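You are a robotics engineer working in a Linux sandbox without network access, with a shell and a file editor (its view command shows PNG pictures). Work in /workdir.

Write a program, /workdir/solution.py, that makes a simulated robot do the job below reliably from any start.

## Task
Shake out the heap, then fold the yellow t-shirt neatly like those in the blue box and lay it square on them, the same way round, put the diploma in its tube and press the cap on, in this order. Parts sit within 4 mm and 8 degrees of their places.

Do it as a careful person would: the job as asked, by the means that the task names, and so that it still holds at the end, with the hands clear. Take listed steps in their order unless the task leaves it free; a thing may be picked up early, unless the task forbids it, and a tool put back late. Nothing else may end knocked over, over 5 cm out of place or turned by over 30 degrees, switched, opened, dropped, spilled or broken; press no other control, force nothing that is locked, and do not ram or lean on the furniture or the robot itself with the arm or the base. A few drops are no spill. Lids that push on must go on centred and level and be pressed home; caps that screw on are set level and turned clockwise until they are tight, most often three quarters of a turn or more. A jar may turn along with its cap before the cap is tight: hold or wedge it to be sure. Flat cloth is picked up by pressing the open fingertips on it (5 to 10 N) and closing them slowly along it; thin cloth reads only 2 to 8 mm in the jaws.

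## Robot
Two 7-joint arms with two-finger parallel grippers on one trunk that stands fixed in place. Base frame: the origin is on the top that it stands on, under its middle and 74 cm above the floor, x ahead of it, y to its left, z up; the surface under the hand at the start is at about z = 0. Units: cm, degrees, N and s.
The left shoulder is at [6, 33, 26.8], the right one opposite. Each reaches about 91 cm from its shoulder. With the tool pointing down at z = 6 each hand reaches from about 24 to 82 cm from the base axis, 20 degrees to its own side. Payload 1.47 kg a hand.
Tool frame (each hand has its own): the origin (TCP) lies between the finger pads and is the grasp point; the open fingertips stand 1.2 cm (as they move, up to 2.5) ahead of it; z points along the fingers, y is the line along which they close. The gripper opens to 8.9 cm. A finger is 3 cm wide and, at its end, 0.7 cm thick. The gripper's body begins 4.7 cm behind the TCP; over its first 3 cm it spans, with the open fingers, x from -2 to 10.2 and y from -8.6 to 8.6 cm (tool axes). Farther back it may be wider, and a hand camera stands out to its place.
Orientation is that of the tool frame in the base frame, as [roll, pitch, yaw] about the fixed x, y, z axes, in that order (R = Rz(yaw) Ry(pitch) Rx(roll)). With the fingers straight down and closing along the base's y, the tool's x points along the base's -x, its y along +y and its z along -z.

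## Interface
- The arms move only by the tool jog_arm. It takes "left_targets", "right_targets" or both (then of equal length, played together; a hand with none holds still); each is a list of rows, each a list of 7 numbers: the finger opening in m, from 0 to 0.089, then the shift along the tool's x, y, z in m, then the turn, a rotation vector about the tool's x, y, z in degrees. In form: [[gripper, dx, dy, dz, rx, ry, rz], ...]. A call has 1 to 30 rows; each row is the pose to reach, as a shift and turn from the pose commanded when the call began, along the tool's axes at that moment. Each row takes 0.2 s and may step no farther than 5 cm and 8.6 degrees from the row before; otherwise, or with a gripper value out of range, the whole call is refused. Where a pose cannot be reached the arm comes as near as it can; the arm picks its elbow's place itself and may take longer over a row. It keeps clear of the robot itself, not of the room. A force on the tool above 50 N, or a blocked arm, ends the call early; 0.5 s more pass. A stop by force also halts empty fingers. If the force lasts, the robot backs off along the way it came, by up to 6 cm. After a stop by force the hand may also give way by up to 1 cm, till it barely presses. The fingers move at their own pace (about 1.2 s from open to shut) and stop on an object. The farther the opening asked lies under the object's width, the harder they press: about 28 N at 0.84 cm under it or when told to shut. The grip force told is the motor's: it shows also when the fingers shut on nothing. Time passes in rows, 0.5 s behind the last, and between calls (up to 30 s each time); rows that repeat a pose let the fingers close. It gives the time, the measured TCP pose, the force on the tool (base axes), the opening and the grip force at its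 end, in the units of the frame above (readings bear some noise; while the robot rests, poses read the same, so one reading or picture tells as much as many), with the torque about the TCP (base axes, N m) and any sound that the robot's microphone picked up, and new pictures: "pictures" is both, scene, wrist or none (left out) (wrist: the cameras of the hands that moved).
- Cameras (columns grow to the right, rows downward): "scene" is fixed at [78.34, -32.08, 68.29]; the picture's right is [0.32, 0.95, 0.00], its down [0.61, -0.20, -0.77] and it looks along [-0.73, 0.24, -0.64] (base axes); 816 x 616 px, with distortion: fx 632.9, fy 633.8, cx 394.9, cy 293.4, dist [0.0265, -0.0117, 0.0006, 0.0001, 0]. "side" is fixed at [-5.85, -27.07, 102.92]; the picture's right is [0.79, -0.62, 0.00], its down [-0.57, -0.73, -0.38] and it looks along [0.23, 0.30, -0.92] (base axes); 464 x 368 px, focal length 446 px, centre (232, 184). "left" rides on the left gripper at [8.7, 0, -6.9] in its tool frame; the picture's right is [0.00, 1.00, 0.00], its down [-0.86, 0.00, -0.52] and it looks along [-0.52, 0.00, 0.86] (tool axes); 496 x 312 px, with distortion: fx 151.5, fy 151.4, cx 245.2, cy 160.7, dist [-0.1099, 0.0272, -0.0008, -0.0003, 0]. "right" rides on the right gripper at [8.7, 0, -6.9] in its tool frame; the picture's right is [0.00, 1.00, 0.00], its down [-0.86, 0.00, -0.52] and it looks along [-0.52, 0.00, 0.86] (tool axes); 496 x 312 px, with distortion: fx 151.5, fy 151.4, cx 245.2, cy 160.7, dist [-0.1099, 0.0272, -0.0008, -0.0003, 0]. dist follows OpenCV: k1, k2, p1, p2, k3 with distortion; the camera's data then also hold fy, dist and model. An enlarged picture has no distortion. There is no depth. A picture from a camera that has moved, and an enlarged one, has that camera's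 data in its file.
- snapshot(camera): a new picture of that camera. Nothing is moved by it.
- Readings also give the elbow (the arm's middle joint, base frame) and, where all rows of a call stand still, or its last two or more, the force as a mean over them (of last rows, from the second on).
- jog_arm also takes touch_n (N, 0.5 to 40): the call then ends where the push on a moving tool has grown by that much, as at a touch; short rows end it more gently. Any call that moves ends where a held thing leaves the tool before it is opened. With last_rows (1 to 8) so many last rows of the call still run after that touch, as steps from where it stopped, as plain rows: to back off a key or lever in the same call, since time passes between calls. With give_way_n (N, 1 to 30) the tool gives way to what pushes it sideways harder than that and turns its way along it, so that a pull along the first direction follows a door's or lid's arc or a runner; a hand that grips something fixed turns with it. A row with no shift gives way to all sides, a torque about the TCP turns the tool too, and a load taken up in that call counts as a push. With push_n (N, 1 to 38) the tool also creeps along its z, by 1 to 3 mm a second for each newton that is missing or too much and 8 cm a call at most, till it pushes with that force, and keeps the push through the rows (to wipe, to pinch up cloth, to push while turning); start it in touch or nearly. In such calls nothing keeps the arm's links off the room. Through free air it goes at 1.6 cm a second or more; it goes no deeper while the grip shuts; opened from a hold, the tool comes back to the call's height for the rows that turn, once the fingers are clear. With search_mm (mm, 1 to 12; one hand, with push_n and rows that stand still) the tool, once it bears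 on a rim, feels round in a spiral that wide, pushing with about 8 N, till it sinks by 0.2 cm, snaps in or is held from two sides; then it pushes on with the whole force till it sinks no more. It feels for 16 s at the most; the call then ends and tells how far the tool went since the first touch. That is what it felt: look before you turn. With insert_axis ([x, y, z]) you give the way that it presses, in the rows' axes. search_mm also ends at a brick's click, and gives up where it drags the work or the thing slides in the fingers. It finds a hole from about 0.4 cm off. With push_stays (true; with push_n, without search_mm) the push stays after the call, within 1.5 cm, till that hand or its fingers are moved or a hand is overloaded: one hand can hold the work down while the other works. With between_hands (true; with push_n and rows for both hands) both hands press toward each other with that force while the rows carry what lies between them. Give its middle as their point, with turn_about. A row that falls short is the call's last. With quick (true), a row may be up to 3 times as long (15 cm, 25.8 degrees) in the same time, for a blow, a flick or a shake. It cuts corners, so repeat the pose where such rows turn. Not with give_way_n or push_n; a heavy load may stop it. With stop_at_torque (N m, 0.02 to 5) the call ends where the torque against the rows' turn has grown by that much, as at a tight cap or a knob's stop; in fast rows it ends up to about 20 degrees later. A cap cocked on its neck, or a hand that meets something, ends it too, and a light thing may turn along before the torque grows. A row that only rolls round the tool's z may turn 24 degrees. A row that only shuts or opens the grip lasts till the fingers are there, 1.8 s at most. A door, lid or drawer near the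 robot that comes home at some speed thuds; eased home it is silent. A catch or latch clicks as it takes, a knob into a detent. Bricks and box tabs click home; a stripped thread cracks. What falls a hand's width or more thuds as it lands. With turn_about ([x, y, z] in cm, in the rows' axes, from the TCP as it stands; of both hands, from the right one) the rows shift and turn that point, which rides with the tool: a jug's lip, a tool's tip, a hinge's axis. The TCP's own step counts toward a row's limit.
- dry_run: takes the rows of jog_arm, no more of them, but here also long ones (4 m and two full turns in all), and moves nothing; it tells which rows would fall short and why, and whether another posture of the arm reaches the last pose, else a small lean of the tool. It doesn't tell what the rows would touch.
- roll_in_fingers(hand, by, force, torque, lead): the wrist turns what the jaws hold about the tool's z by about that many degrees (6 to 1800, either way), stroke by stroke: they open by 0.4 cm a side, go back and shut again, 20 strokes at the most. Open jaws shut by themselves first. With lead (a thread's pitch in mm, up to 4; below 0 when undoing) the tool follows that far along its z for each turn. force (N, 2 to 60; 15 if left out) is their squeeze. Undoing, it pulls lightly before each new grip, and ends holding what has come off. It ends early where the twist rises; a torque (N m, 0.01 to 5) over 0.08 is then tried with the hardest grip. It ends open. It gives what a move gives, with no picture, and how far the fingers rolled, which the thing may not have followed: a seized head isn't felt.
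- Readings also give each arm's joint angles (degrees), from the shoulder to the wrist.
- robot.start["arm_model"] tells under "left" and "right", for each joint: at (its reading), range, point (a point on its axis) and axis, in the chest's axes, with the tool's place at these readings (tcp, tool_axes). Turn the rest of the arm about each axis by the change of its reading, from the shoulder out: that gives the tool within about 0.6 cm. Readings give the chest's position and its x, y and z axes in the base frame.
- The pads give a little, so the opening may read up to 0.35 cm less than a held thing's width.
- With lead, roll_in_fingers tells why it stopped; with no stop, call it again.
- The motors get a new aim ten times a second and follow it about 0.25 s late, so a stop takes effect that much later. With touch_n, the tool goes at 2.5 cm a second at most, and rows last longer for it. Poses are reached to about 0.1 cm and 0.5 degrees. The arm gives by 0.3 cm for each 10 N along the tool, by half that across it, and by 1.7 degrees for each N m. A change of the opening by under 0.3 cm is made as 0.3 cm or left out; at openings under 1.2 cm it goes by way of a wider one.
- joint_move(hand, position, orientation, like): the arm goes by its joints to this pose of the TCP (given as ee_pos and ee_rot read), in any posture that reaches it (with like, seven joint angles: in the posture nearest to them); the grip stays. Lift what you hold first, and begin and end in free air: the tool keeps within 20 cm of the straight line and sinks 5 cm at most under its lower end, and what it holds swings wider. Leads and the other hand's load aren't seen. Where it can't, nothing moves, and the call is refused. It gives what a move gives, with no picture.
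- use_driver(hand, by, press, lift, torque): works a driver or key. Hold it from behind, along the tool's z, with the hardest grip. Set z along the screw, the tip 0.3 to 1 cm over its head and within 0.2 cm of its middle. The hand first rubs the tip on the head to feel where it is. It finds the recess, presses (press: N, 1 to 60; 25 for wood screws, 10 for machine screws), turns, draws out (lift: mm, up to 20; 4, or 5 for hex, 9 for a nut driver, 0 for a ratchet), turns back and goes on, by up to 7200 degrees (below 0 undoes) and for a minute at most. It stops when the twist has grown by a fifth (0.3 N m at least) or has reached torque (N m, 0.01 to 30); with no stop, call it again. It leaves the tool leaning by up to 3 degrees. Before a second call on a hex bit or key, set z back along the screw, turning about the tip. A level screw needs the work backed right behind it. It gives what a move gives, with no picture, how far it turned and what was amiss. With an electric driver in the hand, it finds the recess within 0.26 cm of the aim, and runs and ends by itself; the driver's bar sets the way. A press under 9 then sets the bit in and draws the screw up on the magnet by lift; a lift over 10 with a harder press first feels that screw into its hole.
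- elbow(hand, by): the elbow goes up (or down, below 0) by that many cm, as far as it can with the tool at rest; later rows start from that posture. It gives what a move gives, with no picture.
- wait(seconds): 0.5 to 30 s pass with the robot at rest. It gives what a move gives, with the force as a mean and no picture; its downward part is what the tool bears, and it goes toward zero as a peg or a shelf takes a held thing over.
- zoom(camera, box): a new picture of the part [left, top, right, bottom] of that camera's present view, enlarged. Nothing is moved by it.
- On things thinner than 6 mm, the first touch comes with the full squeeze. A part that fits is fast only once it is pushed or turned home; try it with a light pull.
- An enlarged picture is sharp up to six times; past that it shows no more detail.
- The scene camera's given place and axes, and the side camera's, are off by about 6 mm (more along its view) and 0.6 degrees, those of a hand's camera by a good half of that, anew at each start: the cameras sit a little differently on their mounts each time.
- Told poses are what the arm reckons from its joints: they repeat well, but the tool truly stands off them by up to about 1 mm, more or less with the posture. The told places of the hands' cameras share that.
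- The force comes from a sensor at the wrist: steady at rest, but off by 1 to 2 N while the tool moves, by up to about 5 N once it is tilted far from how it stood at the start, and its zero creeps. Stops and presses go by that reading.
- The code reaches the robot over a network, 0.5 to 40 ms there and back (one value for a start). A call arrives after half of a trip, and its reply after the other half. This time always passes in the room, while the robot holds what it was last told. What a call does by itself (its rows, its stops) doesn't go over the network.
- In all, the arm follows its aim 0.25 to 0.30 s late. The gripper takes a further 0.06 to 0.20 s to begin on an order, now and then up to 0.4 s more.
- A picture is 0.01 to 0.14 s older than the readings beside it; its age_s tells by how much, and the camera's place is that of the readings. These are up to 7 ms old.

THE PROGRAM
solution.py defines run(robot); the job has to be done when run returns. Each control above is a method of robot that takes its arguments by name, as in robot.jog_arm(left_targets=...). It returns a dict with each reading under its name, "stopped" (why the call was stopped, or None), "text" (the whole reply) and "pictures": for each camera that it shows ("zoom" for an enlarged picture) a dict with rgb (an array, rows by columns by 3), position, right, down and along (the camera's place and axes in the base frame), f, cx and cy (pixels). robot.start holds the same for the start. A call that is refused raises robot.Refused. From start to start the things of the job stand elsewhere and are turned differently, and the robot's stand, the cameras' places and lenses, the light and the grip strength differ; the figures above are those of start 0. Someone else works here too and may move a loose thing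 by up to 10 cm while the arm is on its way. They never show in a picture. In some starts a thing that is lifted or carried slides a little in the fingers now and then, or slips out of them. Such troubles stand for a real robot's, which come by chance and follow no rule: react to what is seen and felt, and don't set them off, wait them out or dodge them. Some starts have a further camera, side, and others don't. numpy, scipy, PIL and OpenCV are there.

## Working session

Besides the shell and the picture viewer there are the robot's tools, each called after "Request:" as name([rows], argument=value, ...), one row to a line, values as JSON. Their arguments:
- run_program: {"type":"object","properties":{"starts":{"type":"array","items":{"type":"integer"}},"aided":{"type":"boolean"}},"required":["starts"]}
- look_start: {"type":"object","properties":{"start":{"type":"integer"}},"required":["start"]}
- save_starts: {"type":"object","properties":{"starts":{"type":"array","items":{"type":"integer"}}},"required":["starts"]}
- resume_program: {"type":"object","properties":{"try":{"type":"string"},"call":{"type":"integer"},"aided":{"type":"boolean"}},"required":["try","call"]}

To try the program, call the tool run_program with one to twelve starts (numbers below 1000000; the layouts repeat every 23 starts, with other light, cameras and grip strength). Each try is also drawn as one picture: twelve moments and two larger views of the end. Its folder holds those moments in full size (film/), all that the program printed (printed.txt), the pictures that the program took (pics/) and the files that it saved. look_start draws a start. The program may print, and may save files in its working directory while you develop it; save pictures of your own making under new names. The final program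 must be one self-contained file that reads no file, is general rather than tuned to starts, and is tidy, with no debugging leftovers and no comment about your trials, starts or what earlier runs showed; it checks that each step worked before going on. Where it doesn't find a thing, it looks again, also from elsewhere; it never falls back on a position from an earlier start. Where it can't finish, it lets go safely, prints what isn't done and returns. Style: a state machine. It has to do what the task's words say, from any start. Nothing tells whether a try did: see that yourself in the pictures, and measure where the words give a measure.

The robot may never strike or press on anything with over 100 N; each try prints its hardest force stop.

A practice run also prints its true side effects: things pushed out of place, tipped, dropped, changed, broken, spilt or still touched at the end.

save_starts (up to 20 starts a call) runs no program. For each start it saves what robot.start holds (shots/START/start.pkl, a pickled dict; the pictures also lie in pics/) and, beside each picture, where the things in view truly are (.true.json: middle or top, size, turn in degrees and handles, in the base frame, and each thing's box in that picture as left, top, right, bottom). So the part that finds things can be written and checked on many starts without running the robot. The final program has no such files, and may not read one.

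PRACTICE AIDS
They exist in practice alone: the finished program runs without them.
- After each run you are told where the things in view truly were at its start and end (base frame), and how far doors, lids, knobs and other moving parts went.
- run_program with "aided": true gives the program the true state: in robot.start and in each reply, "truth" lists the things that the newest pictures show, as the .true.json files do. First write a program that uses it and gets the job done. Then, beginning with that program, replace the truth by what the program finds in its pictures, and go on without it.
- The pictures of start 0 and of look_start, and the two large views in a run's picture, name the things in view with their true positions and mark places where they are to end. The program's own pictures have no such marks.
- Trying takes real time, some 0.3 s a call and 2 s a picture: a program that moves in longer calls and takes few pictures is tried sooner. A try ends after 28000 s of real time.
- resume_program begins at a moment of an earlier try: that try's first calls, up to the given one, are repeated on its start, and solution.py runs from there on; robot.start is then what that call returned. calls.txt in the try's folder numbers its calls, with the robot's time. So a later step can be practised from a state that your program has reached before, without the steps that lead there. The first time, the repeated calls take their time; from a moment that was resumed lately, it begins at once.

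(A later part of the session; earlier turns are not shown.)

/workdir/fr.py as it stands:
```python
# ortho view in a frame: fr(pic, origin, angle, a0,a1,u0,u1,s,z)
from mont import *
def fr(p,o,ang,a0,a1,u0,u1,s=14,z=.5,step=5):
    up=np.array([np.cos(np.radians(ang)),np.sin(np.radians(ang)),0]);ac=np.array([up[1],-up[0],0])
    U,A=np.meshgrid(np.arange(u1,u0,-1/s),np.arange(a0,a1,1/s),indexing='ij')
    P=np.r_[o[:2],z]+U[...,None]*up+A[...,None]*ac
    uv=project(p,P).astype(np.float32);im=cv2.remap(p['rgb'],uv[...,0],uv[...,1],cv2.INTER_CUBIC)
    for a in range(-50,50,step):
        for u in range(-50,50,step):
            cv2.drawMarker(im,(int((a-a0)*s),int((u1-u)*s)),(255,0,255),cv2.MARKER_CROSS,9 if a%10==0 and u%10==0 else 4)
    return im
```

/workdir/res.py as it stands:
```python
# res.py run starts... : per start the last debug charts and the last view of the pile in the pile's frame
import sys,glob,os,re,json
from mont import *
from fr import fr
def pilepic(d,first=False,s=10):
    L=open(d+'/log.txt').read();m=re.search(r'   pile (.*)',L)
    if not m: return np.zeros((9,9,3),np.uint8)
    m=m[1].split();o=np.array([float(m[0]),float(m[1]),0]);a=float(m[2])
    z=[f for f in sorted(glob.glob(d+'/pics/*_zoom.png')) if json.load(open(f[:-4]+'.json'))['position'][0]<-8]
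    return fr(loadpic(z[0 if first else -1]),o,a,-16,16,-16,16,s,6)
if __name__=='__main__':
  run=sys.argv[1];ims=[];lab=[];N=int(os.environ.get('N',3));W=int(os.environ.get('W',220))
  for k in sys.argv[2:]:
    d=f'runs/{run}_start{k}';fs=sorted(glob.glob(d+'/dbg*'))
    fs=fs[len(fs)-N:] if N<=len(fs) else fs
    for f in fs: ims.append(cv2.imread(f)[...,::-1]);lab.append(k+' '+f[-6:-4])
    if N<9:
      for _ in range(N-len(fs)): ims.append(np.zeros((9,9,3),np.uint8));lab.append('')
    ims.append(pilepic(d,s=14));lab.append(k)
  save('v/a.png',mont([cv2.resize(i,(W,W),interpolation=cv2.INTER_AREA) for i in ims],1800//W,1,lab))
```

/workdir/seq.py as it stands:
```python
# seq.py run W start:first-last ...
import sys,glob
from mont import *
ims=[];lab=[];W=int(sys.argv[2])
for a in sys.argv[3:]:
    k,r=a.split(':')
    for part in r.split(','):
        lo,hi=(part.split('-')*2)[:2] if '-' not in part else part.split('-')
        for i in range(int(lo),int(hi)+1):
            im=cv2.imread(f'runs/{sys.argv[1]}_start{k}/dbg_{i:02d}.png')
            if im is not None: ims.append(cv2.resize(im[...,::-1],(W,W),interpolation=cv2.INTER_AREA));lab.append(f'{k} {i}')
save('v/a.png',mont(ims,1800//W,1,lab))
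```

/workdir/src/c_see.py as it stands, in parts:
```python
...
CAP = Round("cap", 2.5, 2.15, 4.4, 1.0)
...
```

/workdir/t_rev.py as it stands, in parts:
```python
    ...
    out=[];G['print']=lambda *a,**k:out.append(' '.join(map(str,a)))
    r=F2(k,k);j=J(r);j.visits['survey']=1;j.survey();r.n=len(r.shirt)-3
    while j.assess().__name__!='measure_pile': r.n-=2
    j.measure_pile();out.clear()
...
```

```bash
cd /workdir && sed -i "s/;r.n=len(r.shirt)-3//; s/while j.assess().__name__!='measure_pile': r.n-=2/j.hands.settle=lambda p:0;any(j.assess().__name__=='measure_pile' for _ in r.shirt)/" t_rev.py; export OMP_NUM_THREADS=1 OPENBLAS_NUM_THREADS=1; timeout 400 python t_rev.py 020:0 020:3 020:4 > /tmp/a.txt 2>&1 & timeout 400 python t_rev.py 020:6 020:8 020:2 > /tmp/b.txt 2>&1; wait; cat /tmp/a.txt /tmp/b.txt
```

```text
020:0 <0 2.6> ELBOW <0 2.0> ELBOW EXCd[ 9  0 -9] EXCd[-12   0  10] <0 2.1> <1 2.1> ELBOW EXCd[-2  0  2] EXCd[-27  10  36] <0 2.1> <1 2.1> <0 3.2>
020:3 <0 2.6> ELBOW <0 2.2> ELBOW EXCd[ 15   0 -16] EXCd[ 7 -1 -5] <0 2.2> <1 2.2> EXCd[-3  0  3] EXCd[-1  0  1] <0 2.4> <1 2.4> ELBOW <0 3.3>
020:4 <0 2.6> ELBOW <0 2.1> ELBOW EXCd[ 3  0 -3] EXCd[-14   0  12] <0 1.9> <1 1.9> ELBOW EXCd[-2  0  2] EXCd[-88 -32  73] <0 2.2> <1 2.2> <0 2.4> ELBOW
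020:6 <0 2.6> ELBOW <0 2.5> ELBOW EXCd[-5  0  6] EXCd[ 4  0 -3] <0 2.6> <1 2.6> ELBOW EXCd[0 0 0] EXCd[-27   6  33] <0 2.7> <1 2.7> <0 2.8>
020:8 <0 2.6> ELBOW <0 2.2> ELBOW EXCd[ 2  0 -3] EXCd[ 4  0 -3] <0 2.6> <1 2.6> EXCd[0 0 0] EXCd[ 2 -1 -2] <0 2.6> <1 2.6> <0 2.8>
020:2 <0 2.6> ELBOW <0 2.1> ELBOW EXCd[ 10   0 -10] EXCd[-18   0  15] <0 2.1> <1 2.1> EXCd[-2  0  2] EXCd[0 2 2] <0 2.6> <1 2.6> ELBOW <0 2.9>
```

Request:
run_program(starts=[34,35,36,37,38,39,40,41,42,43,44,45])

```text
start 34: the program ran to its end; ended at 292 s after 146 calls; force stops 0; side effects: none; picture: runs/021_start34/film.png
truly, at the start (base frame, cm): yellow t-shirt middle [17.8, -11.0, 3.2], its own corners (two of the hem, then the upper outer ends) [[9.9, -11.5, 0.2], [17.1, -10.6, 0.1], [22.7, -20.8, 0.1], [12.3, -3.3, 0.1]], the middle of its top edge [26.2, -13.2, 0.5], 20% lying open; rolled diploma middle [41.0, -18.4, 8.0], turned 0.0 degrees; gold tube cap middle [41.0, -26.9, 1.6], turned 0.0 degrees; blue diploma tube middle [41.0, -9.9, 8.5], turned 0.0 degrees; diploma board middle [41.0, -17.9, 2.3], turned 0.0 degrees
truly, at the end (base frame, cm): yellow t-shirt middle [-24.2, -19.4, 6.2], its own corners (two of the hem, then the upper outer ends) [[-27.0, -11.2, 5.4], [-18.7, -11.2, 5.8], [-27.6, -15.3, 6.4], [-23.8, -16.9, 6.7]], the middle of its top edge [-21.4, -8.4, 4.7], 25% lying open; rolled diploma middle [41.1, -9.9, 8.4], turned 1.0 degrees; gold tube cap middle [41.1, -9.9, 16.1], turned 1.0 degrees; blue diploma tube middle [41.1, -9.9, 8.5], turned 1.0 degrees; tea towel middle [34.3, 29.1, 2.5], its own corners [[36.4, 26.7, 0.2], [31.9, 42.9, 0.0], [39.7, 34.9, 1.0], [38.9, 14.9, 0.1]], 17% lying open; diploma board middle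 [41.0, -17.9, 2.3], turned 0.0 degrees

start 35: the program ran to its end; ended at 650 s after 293 calls; force stops 0; side effects: none; picture: runs/021_start35/film.png
truly, at the start (base frame, cm): yellow t-shirt middle [17.2, -12.8, 3.2], its own corners (two of the hem, then the upper outer ends) [[25.1, -12.4, 0.2], [17.9, -13.3, 0.1], [12.2, -3.0, 0.1], [22.7, -20.5, 0.1]], the middle of its top edge [8.8, -10.6, 0.5], 20% lying open; rolled diploma middle [41.0, -18.4, 8.0], turned 0.0 degrees; gold tube cap middle [41.0, -26.9, 1.6], turned 0.0 degrees; blue diploma tube middle [41.0, -9.9, 8.5], turned 0.0 degrees; diploma board middle [41.0, -17.9, 2.3], turned 0.0 degrees
truly, at the end (base frame, cm): yellow t-shirt middle [-25.6, -20.0, 6.5], its own corners (two of the hem, then the upper outer ends) [[-31.3, -7.7, 5.8], [-22.7, -12.2, 6.3], [-27.0, -13.5, 6.8], [-23.8, -17.4, 7.3]], the middle of its top edge [-20.1, -11.1, 4.7], 26% lying open; rolled diploma middle [41.0, -10.0, 8.4], turned 3.0 degrees; gold tube cap middle [41.1, -9.9, 16.1], turned 4.0 degrees; blue diploma tube middle [41.1, -9.9, 8.5], turned 3.0 degrees; tea towel middle [34.2, 29.2, 2.5], its own corners [[36.4, 26.7, 0.2], [31.9, 42.9, 0.0], [39.6, 34.9, 1.0], [38.8, 15.0, 0.1]], 17% lying open; diploma board middle [41.0, -17.9, 2.3], turned 0.0 degrees

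start 36: the program ran to its end; ended at 270 s after 143 calls; force stops 0; side effects: none; picture: runs/021_start36/film.png
truly, at the start (base frame, cm): yellow t-shirt middle [17.2, -12.8, 3.2], its own corners (two of the hem, then the upper outer ends) [[25.1, -12.4, 0.2], [17.9, -13.3, 0.1], [12.2, -3.0, 0.1], [22.7, -20.5, 0.1]], the middle of its top edge [8.8, -10.6, 0.5], 20% lying open; rolled diploma middle [41.0, -18.4, 8.0], turned 0.0 degrees; gold tube cap middle [41.0, -26.9, 1.6], turned 0.0 degrees; blue diploma tube middle [41.0, -9.9, 8.5], turned 0.0 degrees; diploma board middle [41.0, -17.9, 2.3], turned 0.0 degrees
truly, at the end (base frame, cm): yellow t-shirt middle [-24.5, -16.2, 6.4], its own corners (two of the hem, then the upper outer ends) [[-28.9, -10.4, 5.7], [-25.3, -9.9, 4.9], [-27.3, -12.2, 5.6], [-22.5, -10.2, 6.7]], the middle of its top edge [-26.6, -4.9, 4.7], 26% lying open; rolled diploma middle [41.3, -10.1, 8.4], turned 2.0 degrees; gold tube cap middle [41.1, -9.9, 16.1], turned 3.0 degrees; blue diploma tube middle [41.1, -9.9, 8.5], turned 3.0 degrees; diploma board middle [41.0, -17.9, 2.3], turned 0.0 degrees; tea towel middle [34.2, 29.2, 2.5], its own corners [[36.4, 26.7, 0.2], [31.9, 42.9, 0.0], [39.6, 35.0, 1.2], [38.9, 15.0, 0.1]], 17% lying open

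start 37: the program ran to its end; ended at 381 s after 235 calls; force stops 0; side effects: none; picture: runs/021_start37/film.png
truly, at the start (base frame, cm): yellow t-shirt middle [17.2, -12.8, 3.2], its own corners (two of the hem, then the upper outer ends) [[25.1, -12.4, 0.2], [17.9, -13.3, 0.1], [12.2, -3.0, 0.1], [22.7, -20.5, 0.1]], the middle of its top edge [8.8, -10.6, 0.5], 20% lying open; rolled diploma middle [41.0, -18.4, 8.0], turned 0.0 degrees; gold tube cap middle [41.0, -26.9, 1.6], turned 0.0 degrees; blue diploma tube middle [41.0, -9.9, 8.5], turned 0.0 degrees; diploma board middle [41.0, -17.9, 2.3], turned 0.0 degrees; tea towel middle [34.2, 29.2, 2.6], its own corners [[36.4, 26.7, 0.2], [31.9, 42.9, 0.0], [39.6, 35.1, 1.2], [39.0, 15.2, 0.1]], 17% lying open
truly, at the end (base frame, cm): yellow t-shirt middle [-26.8, -21.5, 6.1], its own corners (two of the hem, then the upper outer ends) [[-36.5, -14.1, 5.1], [-26.8, -12.6, 5.6], [-28.5, -18.4, 5.8], [-25.7, -17.0, 6.9]], the middle of its top edge [-26.9, -9.9, 4.7], 28% lying open; rolled diploma middle [40.9, -10.0, 8.4], turned 1.0 degrees; gold tube cap middle [41.0, -9.9, 16.1], turned 1.0 degrees; blue diploma tube middle [41.0, -9.9, 8.5], turned 1.0 degrees; diploma board middle [41.0, -17.9, 2.3], turned 0.0 degrees; tea towel middle [34.2, 29.2, 2.5], its own corners [[36.4, 26.7, 0.2], [31.9, 42.9, 0.0], [39.7, 35.0, 1.0], [39.0, 15.1, 0.1]], 17% lying open

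start 38: the program ran to its end; ended at 305 s after 144 calls; force stops 0; side effects: none; picture: runs/021_start38/film.png
truly, at the start (base frame, cm): yellow t-shirt middle [17.8, -11.0, 3.2], its own corners (two of the hem, then the upper outer ends) [[9.9, -11.5, 0.2], [17.1, -10.6, 0.1], [22.7, -20.8, 0.1], [12.3, -3.3, 0.1]], the middle of its top edge [26.2, -13.2, 0.5], 20% lying open; rolled diploma middle [41.0, -18.4, 8.0], turned 0.0 degrees; gold tube cap middle [41.0, -26.9, 1.6], turned 0.0 degrees; blue diploma tube middle [41.0, -9.9, 8.5], turned 0.0 degrees; diploma board middle [41.0, -17.9, 2.3], turned 0.0 degrees
truly, at the end (base frame, cm): yellow t-shirt middle [-22.4, -15.6, 5.9], its own corners (two of the hem, then the upper outer ends) [[-34.6, -12.3, 1.1], [-21.8, -7.6, 5.8], [-21.4, -10.2, 6.6], [-23.9, -8.8, 5.1]], the middle of its top edge [-25.2, -4.6, 4.7], 30% lying open; rolled diploma middle [41.1, -10.0, 8.4], turned 1.0 degrees; gold tube cap middle [41.1, -9.9, 16.1], turned 1.0 degrees; blue diploma tube middle [41.1, -9.9, 8.5], turned 1.0 degrees; tea towel middle [34.3, 29.1, 2.5], its own corners [[36.4, 26.7, 0.2], [31.9, 42.9, 0.0], [39.7, 34.9, 0.9], [38.9, 14.9, 0.1]], 17% lying open; diploma board middle [41.0, -17.9, 2.3], turned 0.0 degrees

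start 39: the program ran to its end; ended at 283 s after 148 calls; force stops 0; side effects: none; picture: runs/021_start39/film.png
truly, at the start (base frame, cm): yellow t-shirt middle [17.2, -12.8, 3.2], its own corners (two of the hem, then the upper outer ends) [[25.1, -12.4, 0.2], [17.9, -13.3, 0.1], [12.2, -3.0, 0.1], [22.7, -20.5, 0.1]], the middle of its top edge [8.8, -10.6, 0.5], 20% lying open; rolled diploma middle [41.0, -18.4, 8.0], turned 0.0 degrees; gold tube cap middle [41.0, -26.9, 1.6], turned 0.0 degrees; blue diploma tube middle [41.0, -9.9, 8.5], turned 0.0 degrees; diploma board middle [41.0, -17.9, 2.3], turned 0.0 degrees; tea towel middle [34.2, 29.2, 2.6], its own corners [[36.4, 26.7, 0.2], [31.9, 42.9, 0.0], [39.6, 35.1, 1.2], [39.0, 15.2, 0.1]], 17% lying open
truly, at the end (base frame, cm): yellow t-shirt middle [-25.5, -17.0, 6.2], its own corners (two of the hem, then the upper outer ends) [[-29.8, -9.5, 6.3], [-19.4, -11.9, 5.0], [-23.3, -10.8, 5.8], [-26.9, -9.6, 4.7]], the middle of its top edge [-23.3, -5.8, 4.4], 29% lying open; rolled diploma middle [41.1, -9.9, 8.4], turned 3.0 degrees; gold tube cap middle [41.1, -9.9, 16.1], turned 8.0 degrees; blue diploma tube middle [41.0, -9.9, 8.5], turned 3.0 degrees; tea towel middle [34.2, 29.2, 2.5], its own corners [[36.4, 26.7, 0.2], [31.9, 42.9, 0.0], [39.7, 35.0, 1.1], [39.0, 15.1, 0.1]], 17% lying open; diploma board middle [41.0, -17.9, 2.3], turned 0.0 degrees

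start 40: the program ran to its end; ended at 296 s after 146 calls; force stops 0; side effects: none; picture: runs/021_start40/film.png
truly, at the start (base frame, cm): yellow t-shirt middle [17.8, -11.0, 3.2], its own corners (two of the hem, then the upper outer ends) [[9.9, -11.5, 0.2], [17.1, -10.6, 0.1], [22.7, -20.8, 0.1], [12.3, -3.3, 0.1]], the middle of its top edge [26.2, -13.2, 0.5], 20% lying open; rolled diploma middle [41.0, -18.4, 8.0], turned 0.0 degrees; gold tube cap middle [41.0, -26.9, 1.6], turned 0.0 degrees; blue diploma tube middle [41.0, -9.9, 8.5], turned 0.0 degrees; diploma board middle [41.0, -17.9, 2.3], turned 0.0 degrees
truly, at the end (base frame, cm): yellow t-shirt middle [-25.8, -22.3, 6.0], its own corners (two of the hem, then the upper outer ends) [[-27.7, -12.9, 5.8], [-22.8, -12.7, 5.3], [-27.4, -17.3, 5.9], [-23.9, -19.0, 6.1]], the middle of its top edge [-25.3, -11.3, 4.7], 26% lying open; rolled diploma middle [41.2, -9.8, 8.4], turned 2.0 degrees; gold tube cap middle [41.1, -9.8, 16.1], turned 2.0 degrees; blue diploma tube middle [41.1, -9.8, 8.5], turned 2.0 degrees; diploma board middle [41.0, -17.9, 2.3], turned 0.0 degrees; tea towel middle [34.3, 29.1, 2.4], its own corners [[36.4, 26.7, 0.2], [31.9, 42.9, 0.0], [39.6, 34.9, 0.5], [38.8, 14.9, 0.1]], 17% lying open

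start 41: the program ran to its end; ended at 287 s after 151 calls; force stops 0; side effects: none; picture: runs/021_start41/film.png
truly, at the start (base frame, cm): yellow t-shirt middle [17.8, -11.0, 3.2], its own corners (two of the hem, then the upper outer ends) [[9.9, -11.5, 0.2], [17.1, -10.6, 0.1], [22.7, -20.8, 0.1], [12.3, -3.3, 0.1]], the middle of its top edge [26.2, -13.2, 0.5], 20% lying open; rolled diploma middle [41.0, -18.4, 8.0], turned 0.0 degrees; gold tube cap middle [41.0, -26.9, 1.6], turned 0.0 degrees; blue diploma tube middle [41.0, -9.9, 8.5], turned 0.0 degrees; diploma board middle [41.0, -17.9, 2.3], turned 0.0 degrees
truly, at the end (base frame, cm): yellow t-shirt middle [-23.5, -18.7, 6.2], its own corners (two of the hem, then the upper outer ends) [[-25.5, -11.4, 4.9], [-19.6, -10.2, 6.5], [-26.1, -12.9, 6.6], [-21.2, -16.9, 5.8]], the middle of its top edge [-23.4, -8.3, 4.7], 26% lying open; rolled diploma middle [41.1, -10.0, 8.4], turned 3.0 degrees; gold tube cap middle [41.1, -9.9, 16.1], turned 2.0 degrees; blue diploma tube middle [41.1, -9.9, 8.5], turned 2.0 degrees; diploma board middle [41.0, -17.9, 2.3], turned 0.0 degrees; tea towel middle [34.3, 29.1, 2.4], its own corners [[36.4, 26.7, 0.2], [31.9, 42.9, 0.0], [39.6, 35.0, 0.7], [39.0, 14.9, 0.1]], 18% lying open

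start 42: the program ran to its end; ended at 275 s after 146 calls; force stops 0; side effects: none; picture: runs/021_start42/film.png
truly, at the start (base frame, cm): yellow t-shirt middle [17.2, -12.8, 3.2], its own corners (two of the hem, then the upper outer ends) [[25.1, -12.4, 0.2], [17.9, -13.3, 0.1], [12.2, -3.0, 0.1], [22.7, -20.5, 0.1]], the middle of its top edge [8.8, -10.6, 0.5], 20% lying open; rolled diploma middle [41.0, -18.4, 8.0], turned 0.0 degrees; gold tube cap middle [41.0, -26.9, 1.6], turned 0.0 degrees; blue diploma tube middle [41.0, -9.9, 8.5], turned 0.0 degrees; diploma board middle [41.0, -17.9, 2.3], turned 0.0 degrees; tea towel middle [34.2, 29.2, 2.6], its own corners [[36.4, 26.7, 0.2], [31.9, 42.9, 0.0], [39.6, 35.1, 1.2], [39.0, 15.2, 0.1]], 17% lying open
truly, at the end (base frame, cm): yellow t-shirt middle [-25.0, -15.5, 6.3], its own corners (two of the hem, then the upper outer ends) [[-25.8, -8.1, 5.8], [-21.8, -6.9, 6.6], [-27.8, -12.4, 6.1], [-23.4, -11.8, 6.5]], the middle of its top edge [-22.0, -4.6, 5.2], 25% lying open; rolled diploma middle [41.0, -9.9, 8.4], turned 2.0 degrees; gold tube cap middle [41.1, -9.9, 16.1], turned 3.0 degrees; blue diploma tube middle [41.1, -9.9, 8.5], turned 3.0 degrees; tea towel middle [34.2, 29.2, 2.5], its own corners [[36.4, 26.7, 0.2], [31.9, 42.9, 0.0], [39.7, 35.0, 1.1], [39.0, 15.2, 0.1]], 17% lying open; diploma board middle [41.0, -17.9, 2.3], turned 0.0 degrees

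start 43: the program ran to its end; ended at 292 s after 153 calls; force stops 0; side effects: none; picture: runs/021_start43/film.png
truly, at the start (base frame, cm): yellow t-shirt middle [17.2, -12.8, 3.2], its own corners (two of the hem, then the upper outer ends) [[25.1, -12.4, 0.2], [17.9, -13.3, 0.1], [12.2, -3.0, 0.1], [22.7, -20.5, 0.1]], the middle of its top edge [8.8, -10.6, 0.5], 20% lying open; rolled diploma middle [41.0, -18.4, 8.0], turned 0.0 degrees; gold tube cap middle [41.0, -26.9, 1.6], turned 0.0 degrees; blue diploma tube middle [41.0, -9.9, 8.5], turned 0.0 degrees; diploma board middle [41.0, -17.9, 2.3], turned 0.0 degrees
truly, at the end (base frame, cm): yellow t-shirt middle [-26.2, -21.3, 6.1], its own corners (two of the hem, then the upper outer ends) [[-28.7, -12.2, 5.2], [-20.4, -13.0, 6.1], [-23.5, -15.3, 7.0], [-22.1, -18.8, 6.1]], the middle of its top edge [-26.9, -10.9, 6.1], 26% lying open; rolled diploma middle [41.0, -9.9, 8.4], turned 2.0 degrees; gold tube cap middle [41.1, -9.9, 16.1], turned 3.0 degrees; blue diploma tube middle [41.1, -9.9, 8.5], turned 1.0 degrees; diploma board middle [41.0, -17.9, 2.3], turned 0.0 degrees; tea towel middle [34.2, 29.2, 2.5], its own corners [[36.4, 26.7, 0.2], [31.9, 42.9, 0.0], [39.7, 35.1, 1.2], [39.0, 15.1, 0.1]], 17% lying open

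start 44: the program ran to its end; ended at 468 s after 171 calls; force stops 0; side effects: none; picture: runs/021_start44/film.png
truly, at the start (base frame, cm): yellow t-shirt middle [17.2, -12.8, 3.2], its own corners (two of the hem, then the upper outer ends) [[25.1, -12.4, 0.2], [17.9, -13.3, 0.1], [12.2, -3.0, 0.1], [22.7, -20.5, 0.1]], the middle of its top edge [8.8, -10.6, 0.5], 20% lying open; rolled diploma middle [41.0, -18.4, 8.0], turned 0.0 degrees; gold tube cap middle [41.0, -26.9, 1.6], turned 0.0 degrees; blue diploma tube middle [41.0, -9.9, 8.5], turned 0.0 degrees; diploma board middle [41.0, -17.9, 2.3], turned 0.0 degrees
truly, at the end (base frame, cm): yellow t-shirt middle [27.7, -3.3, 1.5], its own corners (two of the hem, then the upper outer ends) [[14.2, 15.0, 0.7], [14.7, -12.9, 0.2], [34.9, -21.8, 0.2], [33.0, 15.0, 0.1]], the middle of its top edge [29.4, -7.4, 0.7], 53% lying open; rolled diploma middle [41.0, -18.5, 8.0], turned 2.0 degrees; gold tube cap middle [41.1, -27.0, 1.6], turned 0.0 degrees; tea towel middle [34.2, 29.2, 2.5], its own corners [[36.4, 26.7, 0.2], [31.9, 42.9, 0.0], [39.7, 35.0, 1.2], [39.0, 15.1, 0.1]], 17% lying open; blue diploma tube middle [41.0, -10.0, 8.5], turned 0.0 degrees
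RuntimeError('DEV time limit')

start 45: the program ran to its end; ended at 296 s after 150 calls; force stops 0; side effects: none; picture: runs/021_start45/film.png
truly, at the start (base frame, cm): yellow t-shirt middle [17.2, -12.8, 3.2], its own corners (two of the hem, then the upper outer ends) [[25.1, -12.4, 0.2], [17.9, -13.3, 0.1], [12.2, -3.0, 0.1], [22.7, -20.5, 0.1]], the middle of its top edge [8.8, -10.6, 0.5], 20% lying open; rolled diploma middle [41.0, -18.4, 8.0], turned 0.0 degrees; gold tube cap middle [41.0, -26.9, 1.6], turned 0.0 degrees; blue diploma tube middle [41.0, -9.9, 8.5], turned 0.0 degrees; diploma board middle [41.0, -17.9, 2.3], turned 0.0 degrees
truly, at the end (base frame, cm): yellow t-shirt middle [-22.6, -17.6, 6.0], its own corners (two of the hem, then the upper outer ends) [[-27.4, -8.7, 5.1], [-15.4, -10.6, 4.7], [-23.2, -10.4, 5.1], [-18.5, -11.3, 6.9]], the middle of its top edge [-19.9, -7.7, 4.7], 28% lying open; rolled diploma middle [41.1, -10.0, 8.4], turned 2.0 degrees; gold tube cap middle [41.1, -9.9, 16.1], turned 3.0 degrees; blue diploma tube middle [41.1, -9.9, 8.5], turned 2.0 degrees; tea towel middle [34.2, 29.1, 2.5], its own corners [[36.4, 26.7, 0.2], [31.9, 42.9, 0.0], [39.6, 34.9, 1.1], [38.9, 14.9, 0.1]], 17% lying open; diploma board middle [41.0, -17.9, 2.3], turned 0.0 degrees
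```

```bash
cd /workdir; cat > st.sh <<'F'
for d in runs/$1_start*; do echo -n "$(basename $d): "; grep "^STATE\|   hem\|   front\|^EXC\|RESULT\|Not done" $d/log.txt | grep -v "STATE assess\|STATE survey\|STATE check_\|STATE measure" | sed 's/STATE //; s/shake_out/SO/; s/draw_out/DO/; s/spread/SP/; s/fold_far_side/FF/; s/fold_near_side/FN/; s/   hem /h/; s/   front /f/; s/insert_diploma/ID/; s/put_cap_on/CAP/; s/   RESULT //; s/, /,/g' | cut -c1-70 | tr ' ' ',' | tr '\n' ' ' | cut -c1-700; echo; done
F
sh st.sh 021; N=0 W=300 python res.py 021 34 35 36 37 38 39 40 41 42 43 45
```

```text
021_start34: h24,2.88,277 SO f-1.0,39 h-177,0.34,731 SP FF FN stack [-0.2,-0.4,-0.0,16.8,21.8,1.2,1.0,1.3,0.1,-2.7] ID CAP 

021_start35: h28,2.49,292 SO f1.0,39 h7,0.67,694 SP h-111,1.27,758 SO EXC,SO:,stopped,in,row,12,(right,hand):,the,arm,was,blocked,(arm,near, h-112,1.29,759 SO EXC,SO:,a,hand,fell,short,of,its,goal h-111,1.26,751 SO EXC,SO:,a,hand,fell,short,of,its,goal h-113,1.3,749 SO EXC,SO:,stopped,in,row,16,(right,hand):,the,arm,was,blocked,(arm,near, h-113,1.31,749 SO f-1.0,46 h-157,1.32,525 SP h-257,1.02,1063 SO f1.0,47 h-13,2.09,699 SO f-1.0,39 h-178,0.51,821 SP FF FN stack [0.0,-1.2,-4.2,17.9,22.0,2.0,2.2,-0.6,2.1,-3.3] ID CAP 

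021_start36: h29,2.48,295 SO f1.0,39 h3,0.43,763 SP FF FN stack [0.6,-0.1,-1.4,17.4,22.9,1.9,1.3,1.0,1.5,-2.2] ID CAP 

021_start37: h30,2.55,287 SO f1.0,38 h3,0.42,725 SP FF FN stack [-0.6,-1.1,3.6,17.8,22.1,2.1,2.0,1.8,1.8,-2.8] ID ID EXC,ID:,the,diploma,is,not,in,sight ID EXC,ID:,the,diploma,is,not,in,sight CAP 

021_start38: h23,2.85,282 SO f-1.0,39 h-180,0.44,761 SP FF FN stack [-0.3,0.1,0.7,19.8,22.9,2.9,1.4,1.3,0.5,-2.3] ID CAP 

021_start39: h28,2.6,283 SO f1.0,40 h-3,0.55,715 SP FF FN stack [-0.5,0.8,-3.1,18.2,22.3,2.3,1.9,-0.0,-0.5,-2.3] ID CAP 

021_start40: h11,2.84,285 SO f-1.0,39 h-181,0.41,705 SP FF FN stack [0.5,-0.6,-2.2,17.7,22.2,1.7,1.0,-0.0,0.5,-3.1] ID CAP 

021_start41: h23,2.85,288 SO f-1.0,46 h-178,0.34,784 SP FF FN stack [-0.2,-0.6,-2.3,18.3,22.1,1.2,1.1,-0.6,-0.6,-3.4] ID CAP 

021_start42: h28,2.49,286 SO f1.0,40 h0,0.43,710 SP FF FN stack [0.3,-0.4,-1.2,16.9,21.7,0.7,1.0,1.6,0.4,-2.8] ID CAP 

021_start43: h27,2.37,306 SO f1.0,40 h3,0.63,784 SP FF FN stack [0.2,-0.7,0.5,19.2,22.3,2.6,1.0,-0.6,-1.6,-4.4] ID CAP 

021_start44: h29,2.47,292 SO f1.0,38 h7,0.47,696 SP h-89,0.16,1192 SP FF h-249,2.1,947 SO f1.0,45 h25,2.03,639 SO f1.0,35 h18,1.93,641 SO f-1.0,42 h-196,0.82,452 SO f-1.0,29 h-160,1.02,616 SP h-7,1.75,1212 SO f-1.0,30 h-184,0.84,760 SP EXC,RuntimeError('DEV,time,limit'),[('_keep',1530)] 

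021_start45: h29,2.53,285 SO f1.0,40 h2,0.39,700 SP FF FN stack [1.1,-0.7,-9.8,18.7,21.9,4.2,1.5,1.6,0.6,-3.0] ID CAP Not,done:,the,t-shirt,is,not,folded,neatly,on,the,pile 
```

View /workdir/v/a.png

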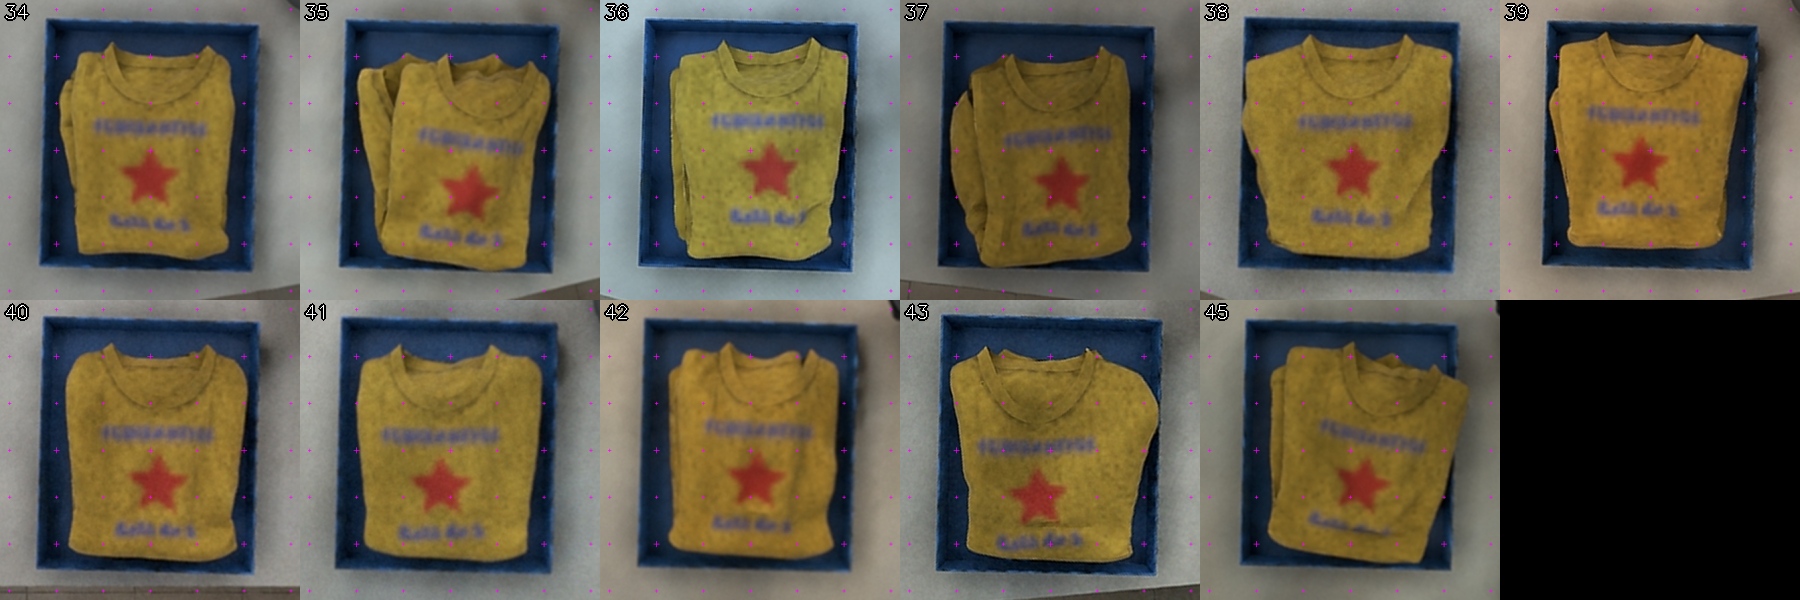

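```bash
cd /workdir && python seq.py 021 225 44:2-12 35:2-3,8-13 45:3-5 43:3-5 38:3-5 37:3-5 39:5; for s in 34 35 36 37 38 39 40 41 42 43 44 45; do echo $s; grep "SHOW" runs/021_start$s/log.txt | tail -3 | cut -c9-130; done
```

```text
34
[1.2, 21.2, 92.3, 42.7, -0.8, -14.6] 18.8/18.8 19.1/18.5 15.4/16.0 15.6/16.0 15.8/15.7
[4.8, 21.3, 91.7, 42.8, -1.2, -14.1] 7.1/19.3 7.1/20.5 7.3/16.2 7.5/16.1 7.7/15.9
[3.6, 21.3, 91.5, 42.5, -1.1, -14.0] 6.7/8.7 6.9/8.3 7.3/8.5 7.7/8.5 8.7/8.5
35
[3.7, 18.9, 87.1, 40.3, -0.2, -14.7] 18.4/17.8 16.8/18.7 14.9/15.7 15.5/15.7 15.3/15.7
[7.2, 18.2, 86.9, 41.9, -0.5, -14.3] 6.9/18.7 6.8/21.5 6.9/16.1 7.1/16.0 7.1/15.9
[5.3, 18.2, 86.2, 42.1, 0.2, -14.3] 7.0/8.1 7.0/7.5 7.3/7.6 7.6/7.6 7.8/7.7
36
[0.6, 20.7, 92.7, 42.4, -0.7, -14.7] 17.8/18.7 18.2/20.0 15.7/16.1 15.6/15.9 16.1/15.9
[3.9, 20.3, 92.2, 43.0, -0.3, -14.2] 6.9/19.1 6.8/21.6 7.0/15.9 7.1/15.9 7.7/15.9
[2.1, 20.0, 91.5, 42.8, 0.4, -13.8] 7.6/8.4 7.4/7.8 7.4/8.0 7.5/7.8 7.6/7.6
37
[-0.4, 21.5, 93.5, 41.9, -0.9, -14.6] 17.3/18.3 19.1/18.9 15.5/16.4 15.7/16.0 16.1/16.0
[2.3, 21.2, 93.5, 42.9, -0.6, -14.3] 7.1/18.5 7.4/20.9 7.4/16.2 7.3/15.9 7.4/15.9
[0.7, 20.8, 92.5, 42.5, -0.6, -14.0] 7.3/8.9 7.8/8.6 7.9/8.5 8.0/8.3 8.2/8.1
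38
[1.5, 21.2, 91.1, 42.5, -1.5, -14.3] 18.5/18.5 18.6/18.7 15.4/16.8 15.7/16.5 16.3/16.3
[3.0, 21.5, 92.8, 43.5, -0.7, -14.2] 8.3/18.6 8.1/20.2 8.1/16.1 7.9/15.9 7.8/15.9
[1.6, 20.9, 92.1, 43.1, -0.5, -14.1] 8.7/8.7 8.4/8.2 8.6/8.2 8.5/7.9 8.1/8.1
39
[0.8, 21.5, 93.4, 41.7, -1.4, -14.2] 17.6/18.2 18.5/17.4 15.0/16.1 15.5/16.0 16.0/15.9
[2.6, 20.5, 97.0, 42.0, -0.7, -14.0] 8.3/18.5 8.5/18.6 8.2/16.0 8.1/15.9 8.0/15.8
[1.3, 20.2, 97.1, 42.5, -0.7, -13.7] 8.6/7.6 8.5/7.4 8.2/7.5 7.8/7.5 7.8/7.7
40
[2.1, 22.8, 91.5, 43.2, -0.9, -14.8] 18.2/17.8 17.0/20.4 15.4/16.6 15.8/16.2 16.2/15.8
[6.1, 22.7, 90.0, 44.1, 0.2, -14.4] 7.5/18.1 7.7/21.3 7.9/15.9 8.3/15.9 7.9/15.7
[4.7, 22.9, 89.8, 44.1, -0.2, -14.3] 8.0/8.8 8.2/8.4 8.2/8.4 8.0/8.4 8.1/7.9
41
[0.2, 22.8, 93.0, 42.5, -0.8, -14.7] 20.4/19.1 18.6/18.8 15.7/16.7 16.1/16.3 16.3/16.2
[2.2, 22.5, 94.3, 43.5, -0.3, -14.5] 8.3/19.6 8.1/19.6 7.8/16.3 7.7/16.1 7.9/15.9
[0.1, 22.7, 95.2, 44.2, -0.5, -14.5] 8.6/8.3 8.5/8.1 8.3/8.0 8.2/8.2 8.4/8.4
42
[2.0, 21.0, 91.7, 41.7, -1.2, -14.4] 17.1/19.1 18.3/18.6 15.5/16.4 15.3/16.1 16.0/16.0
[5.2, 20.9, 90.9, 43.0, -1.2, -14.1] 7.4/19.4 7.3/21.3 7.2/16.2 7.3/16.1 7.7/15.9
[3.6, 21.0, 90.8, 43.0, -0.2, -14.0] 8.1/8.2 8.2/8.0 8.1/7.9 8.2/8.0 8.2/8.2
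43
[0.3, 24.0, 92.6, 43.9, -1.2, -14.9] 18.2/18.0 19.1/19.5 15.8/16.7 16.0/16.3 16.3/16.1
[3.2, 24.0, 92.3, 44.7, -0.8, -14.7] 7.8/18.2 7.9/21.5 8.1/16.6 8.3/16.1 8.5/15.9
[1.3, 23.9, 93.2, 44.5, -0.6, -14.6] 8.4/7.9 8.8/7.9 8.8/8.3 8.8/8.5 8.5/8.6
44
[4.4, 18.2, 90.2, 41.1, 2.0, -14.5] 17.1/16.3 18.1/16.5 15.1/14.3 14.3/15.3 14.8/15.0
45
[0.6, 22.2, 93.0, 42.8, -1.3, -14.5] 18.4/17.9 16.8/18.9 15.1/16.4 15.5/16.0 16.1/16.1
[4.7, 22.0, 93.2, 42.8, -0.6, -14.1] 7.7/18.2 7.7/21.1 7.7/16.0 8.0/15.9 8.0/15.9
[3.3, 21.8, 93.3, 43.0, -0.6, -14.1] 8.1/8.3 8.1/8.1 7.8/8.4 8.0/8.4 8.3/8.2[ WARN:0@0.067] global loadsave.cpp:275 findDecoder imread_('runs/021_start44/dbg_12.png'): can't open/read file: check file path/integrity
```

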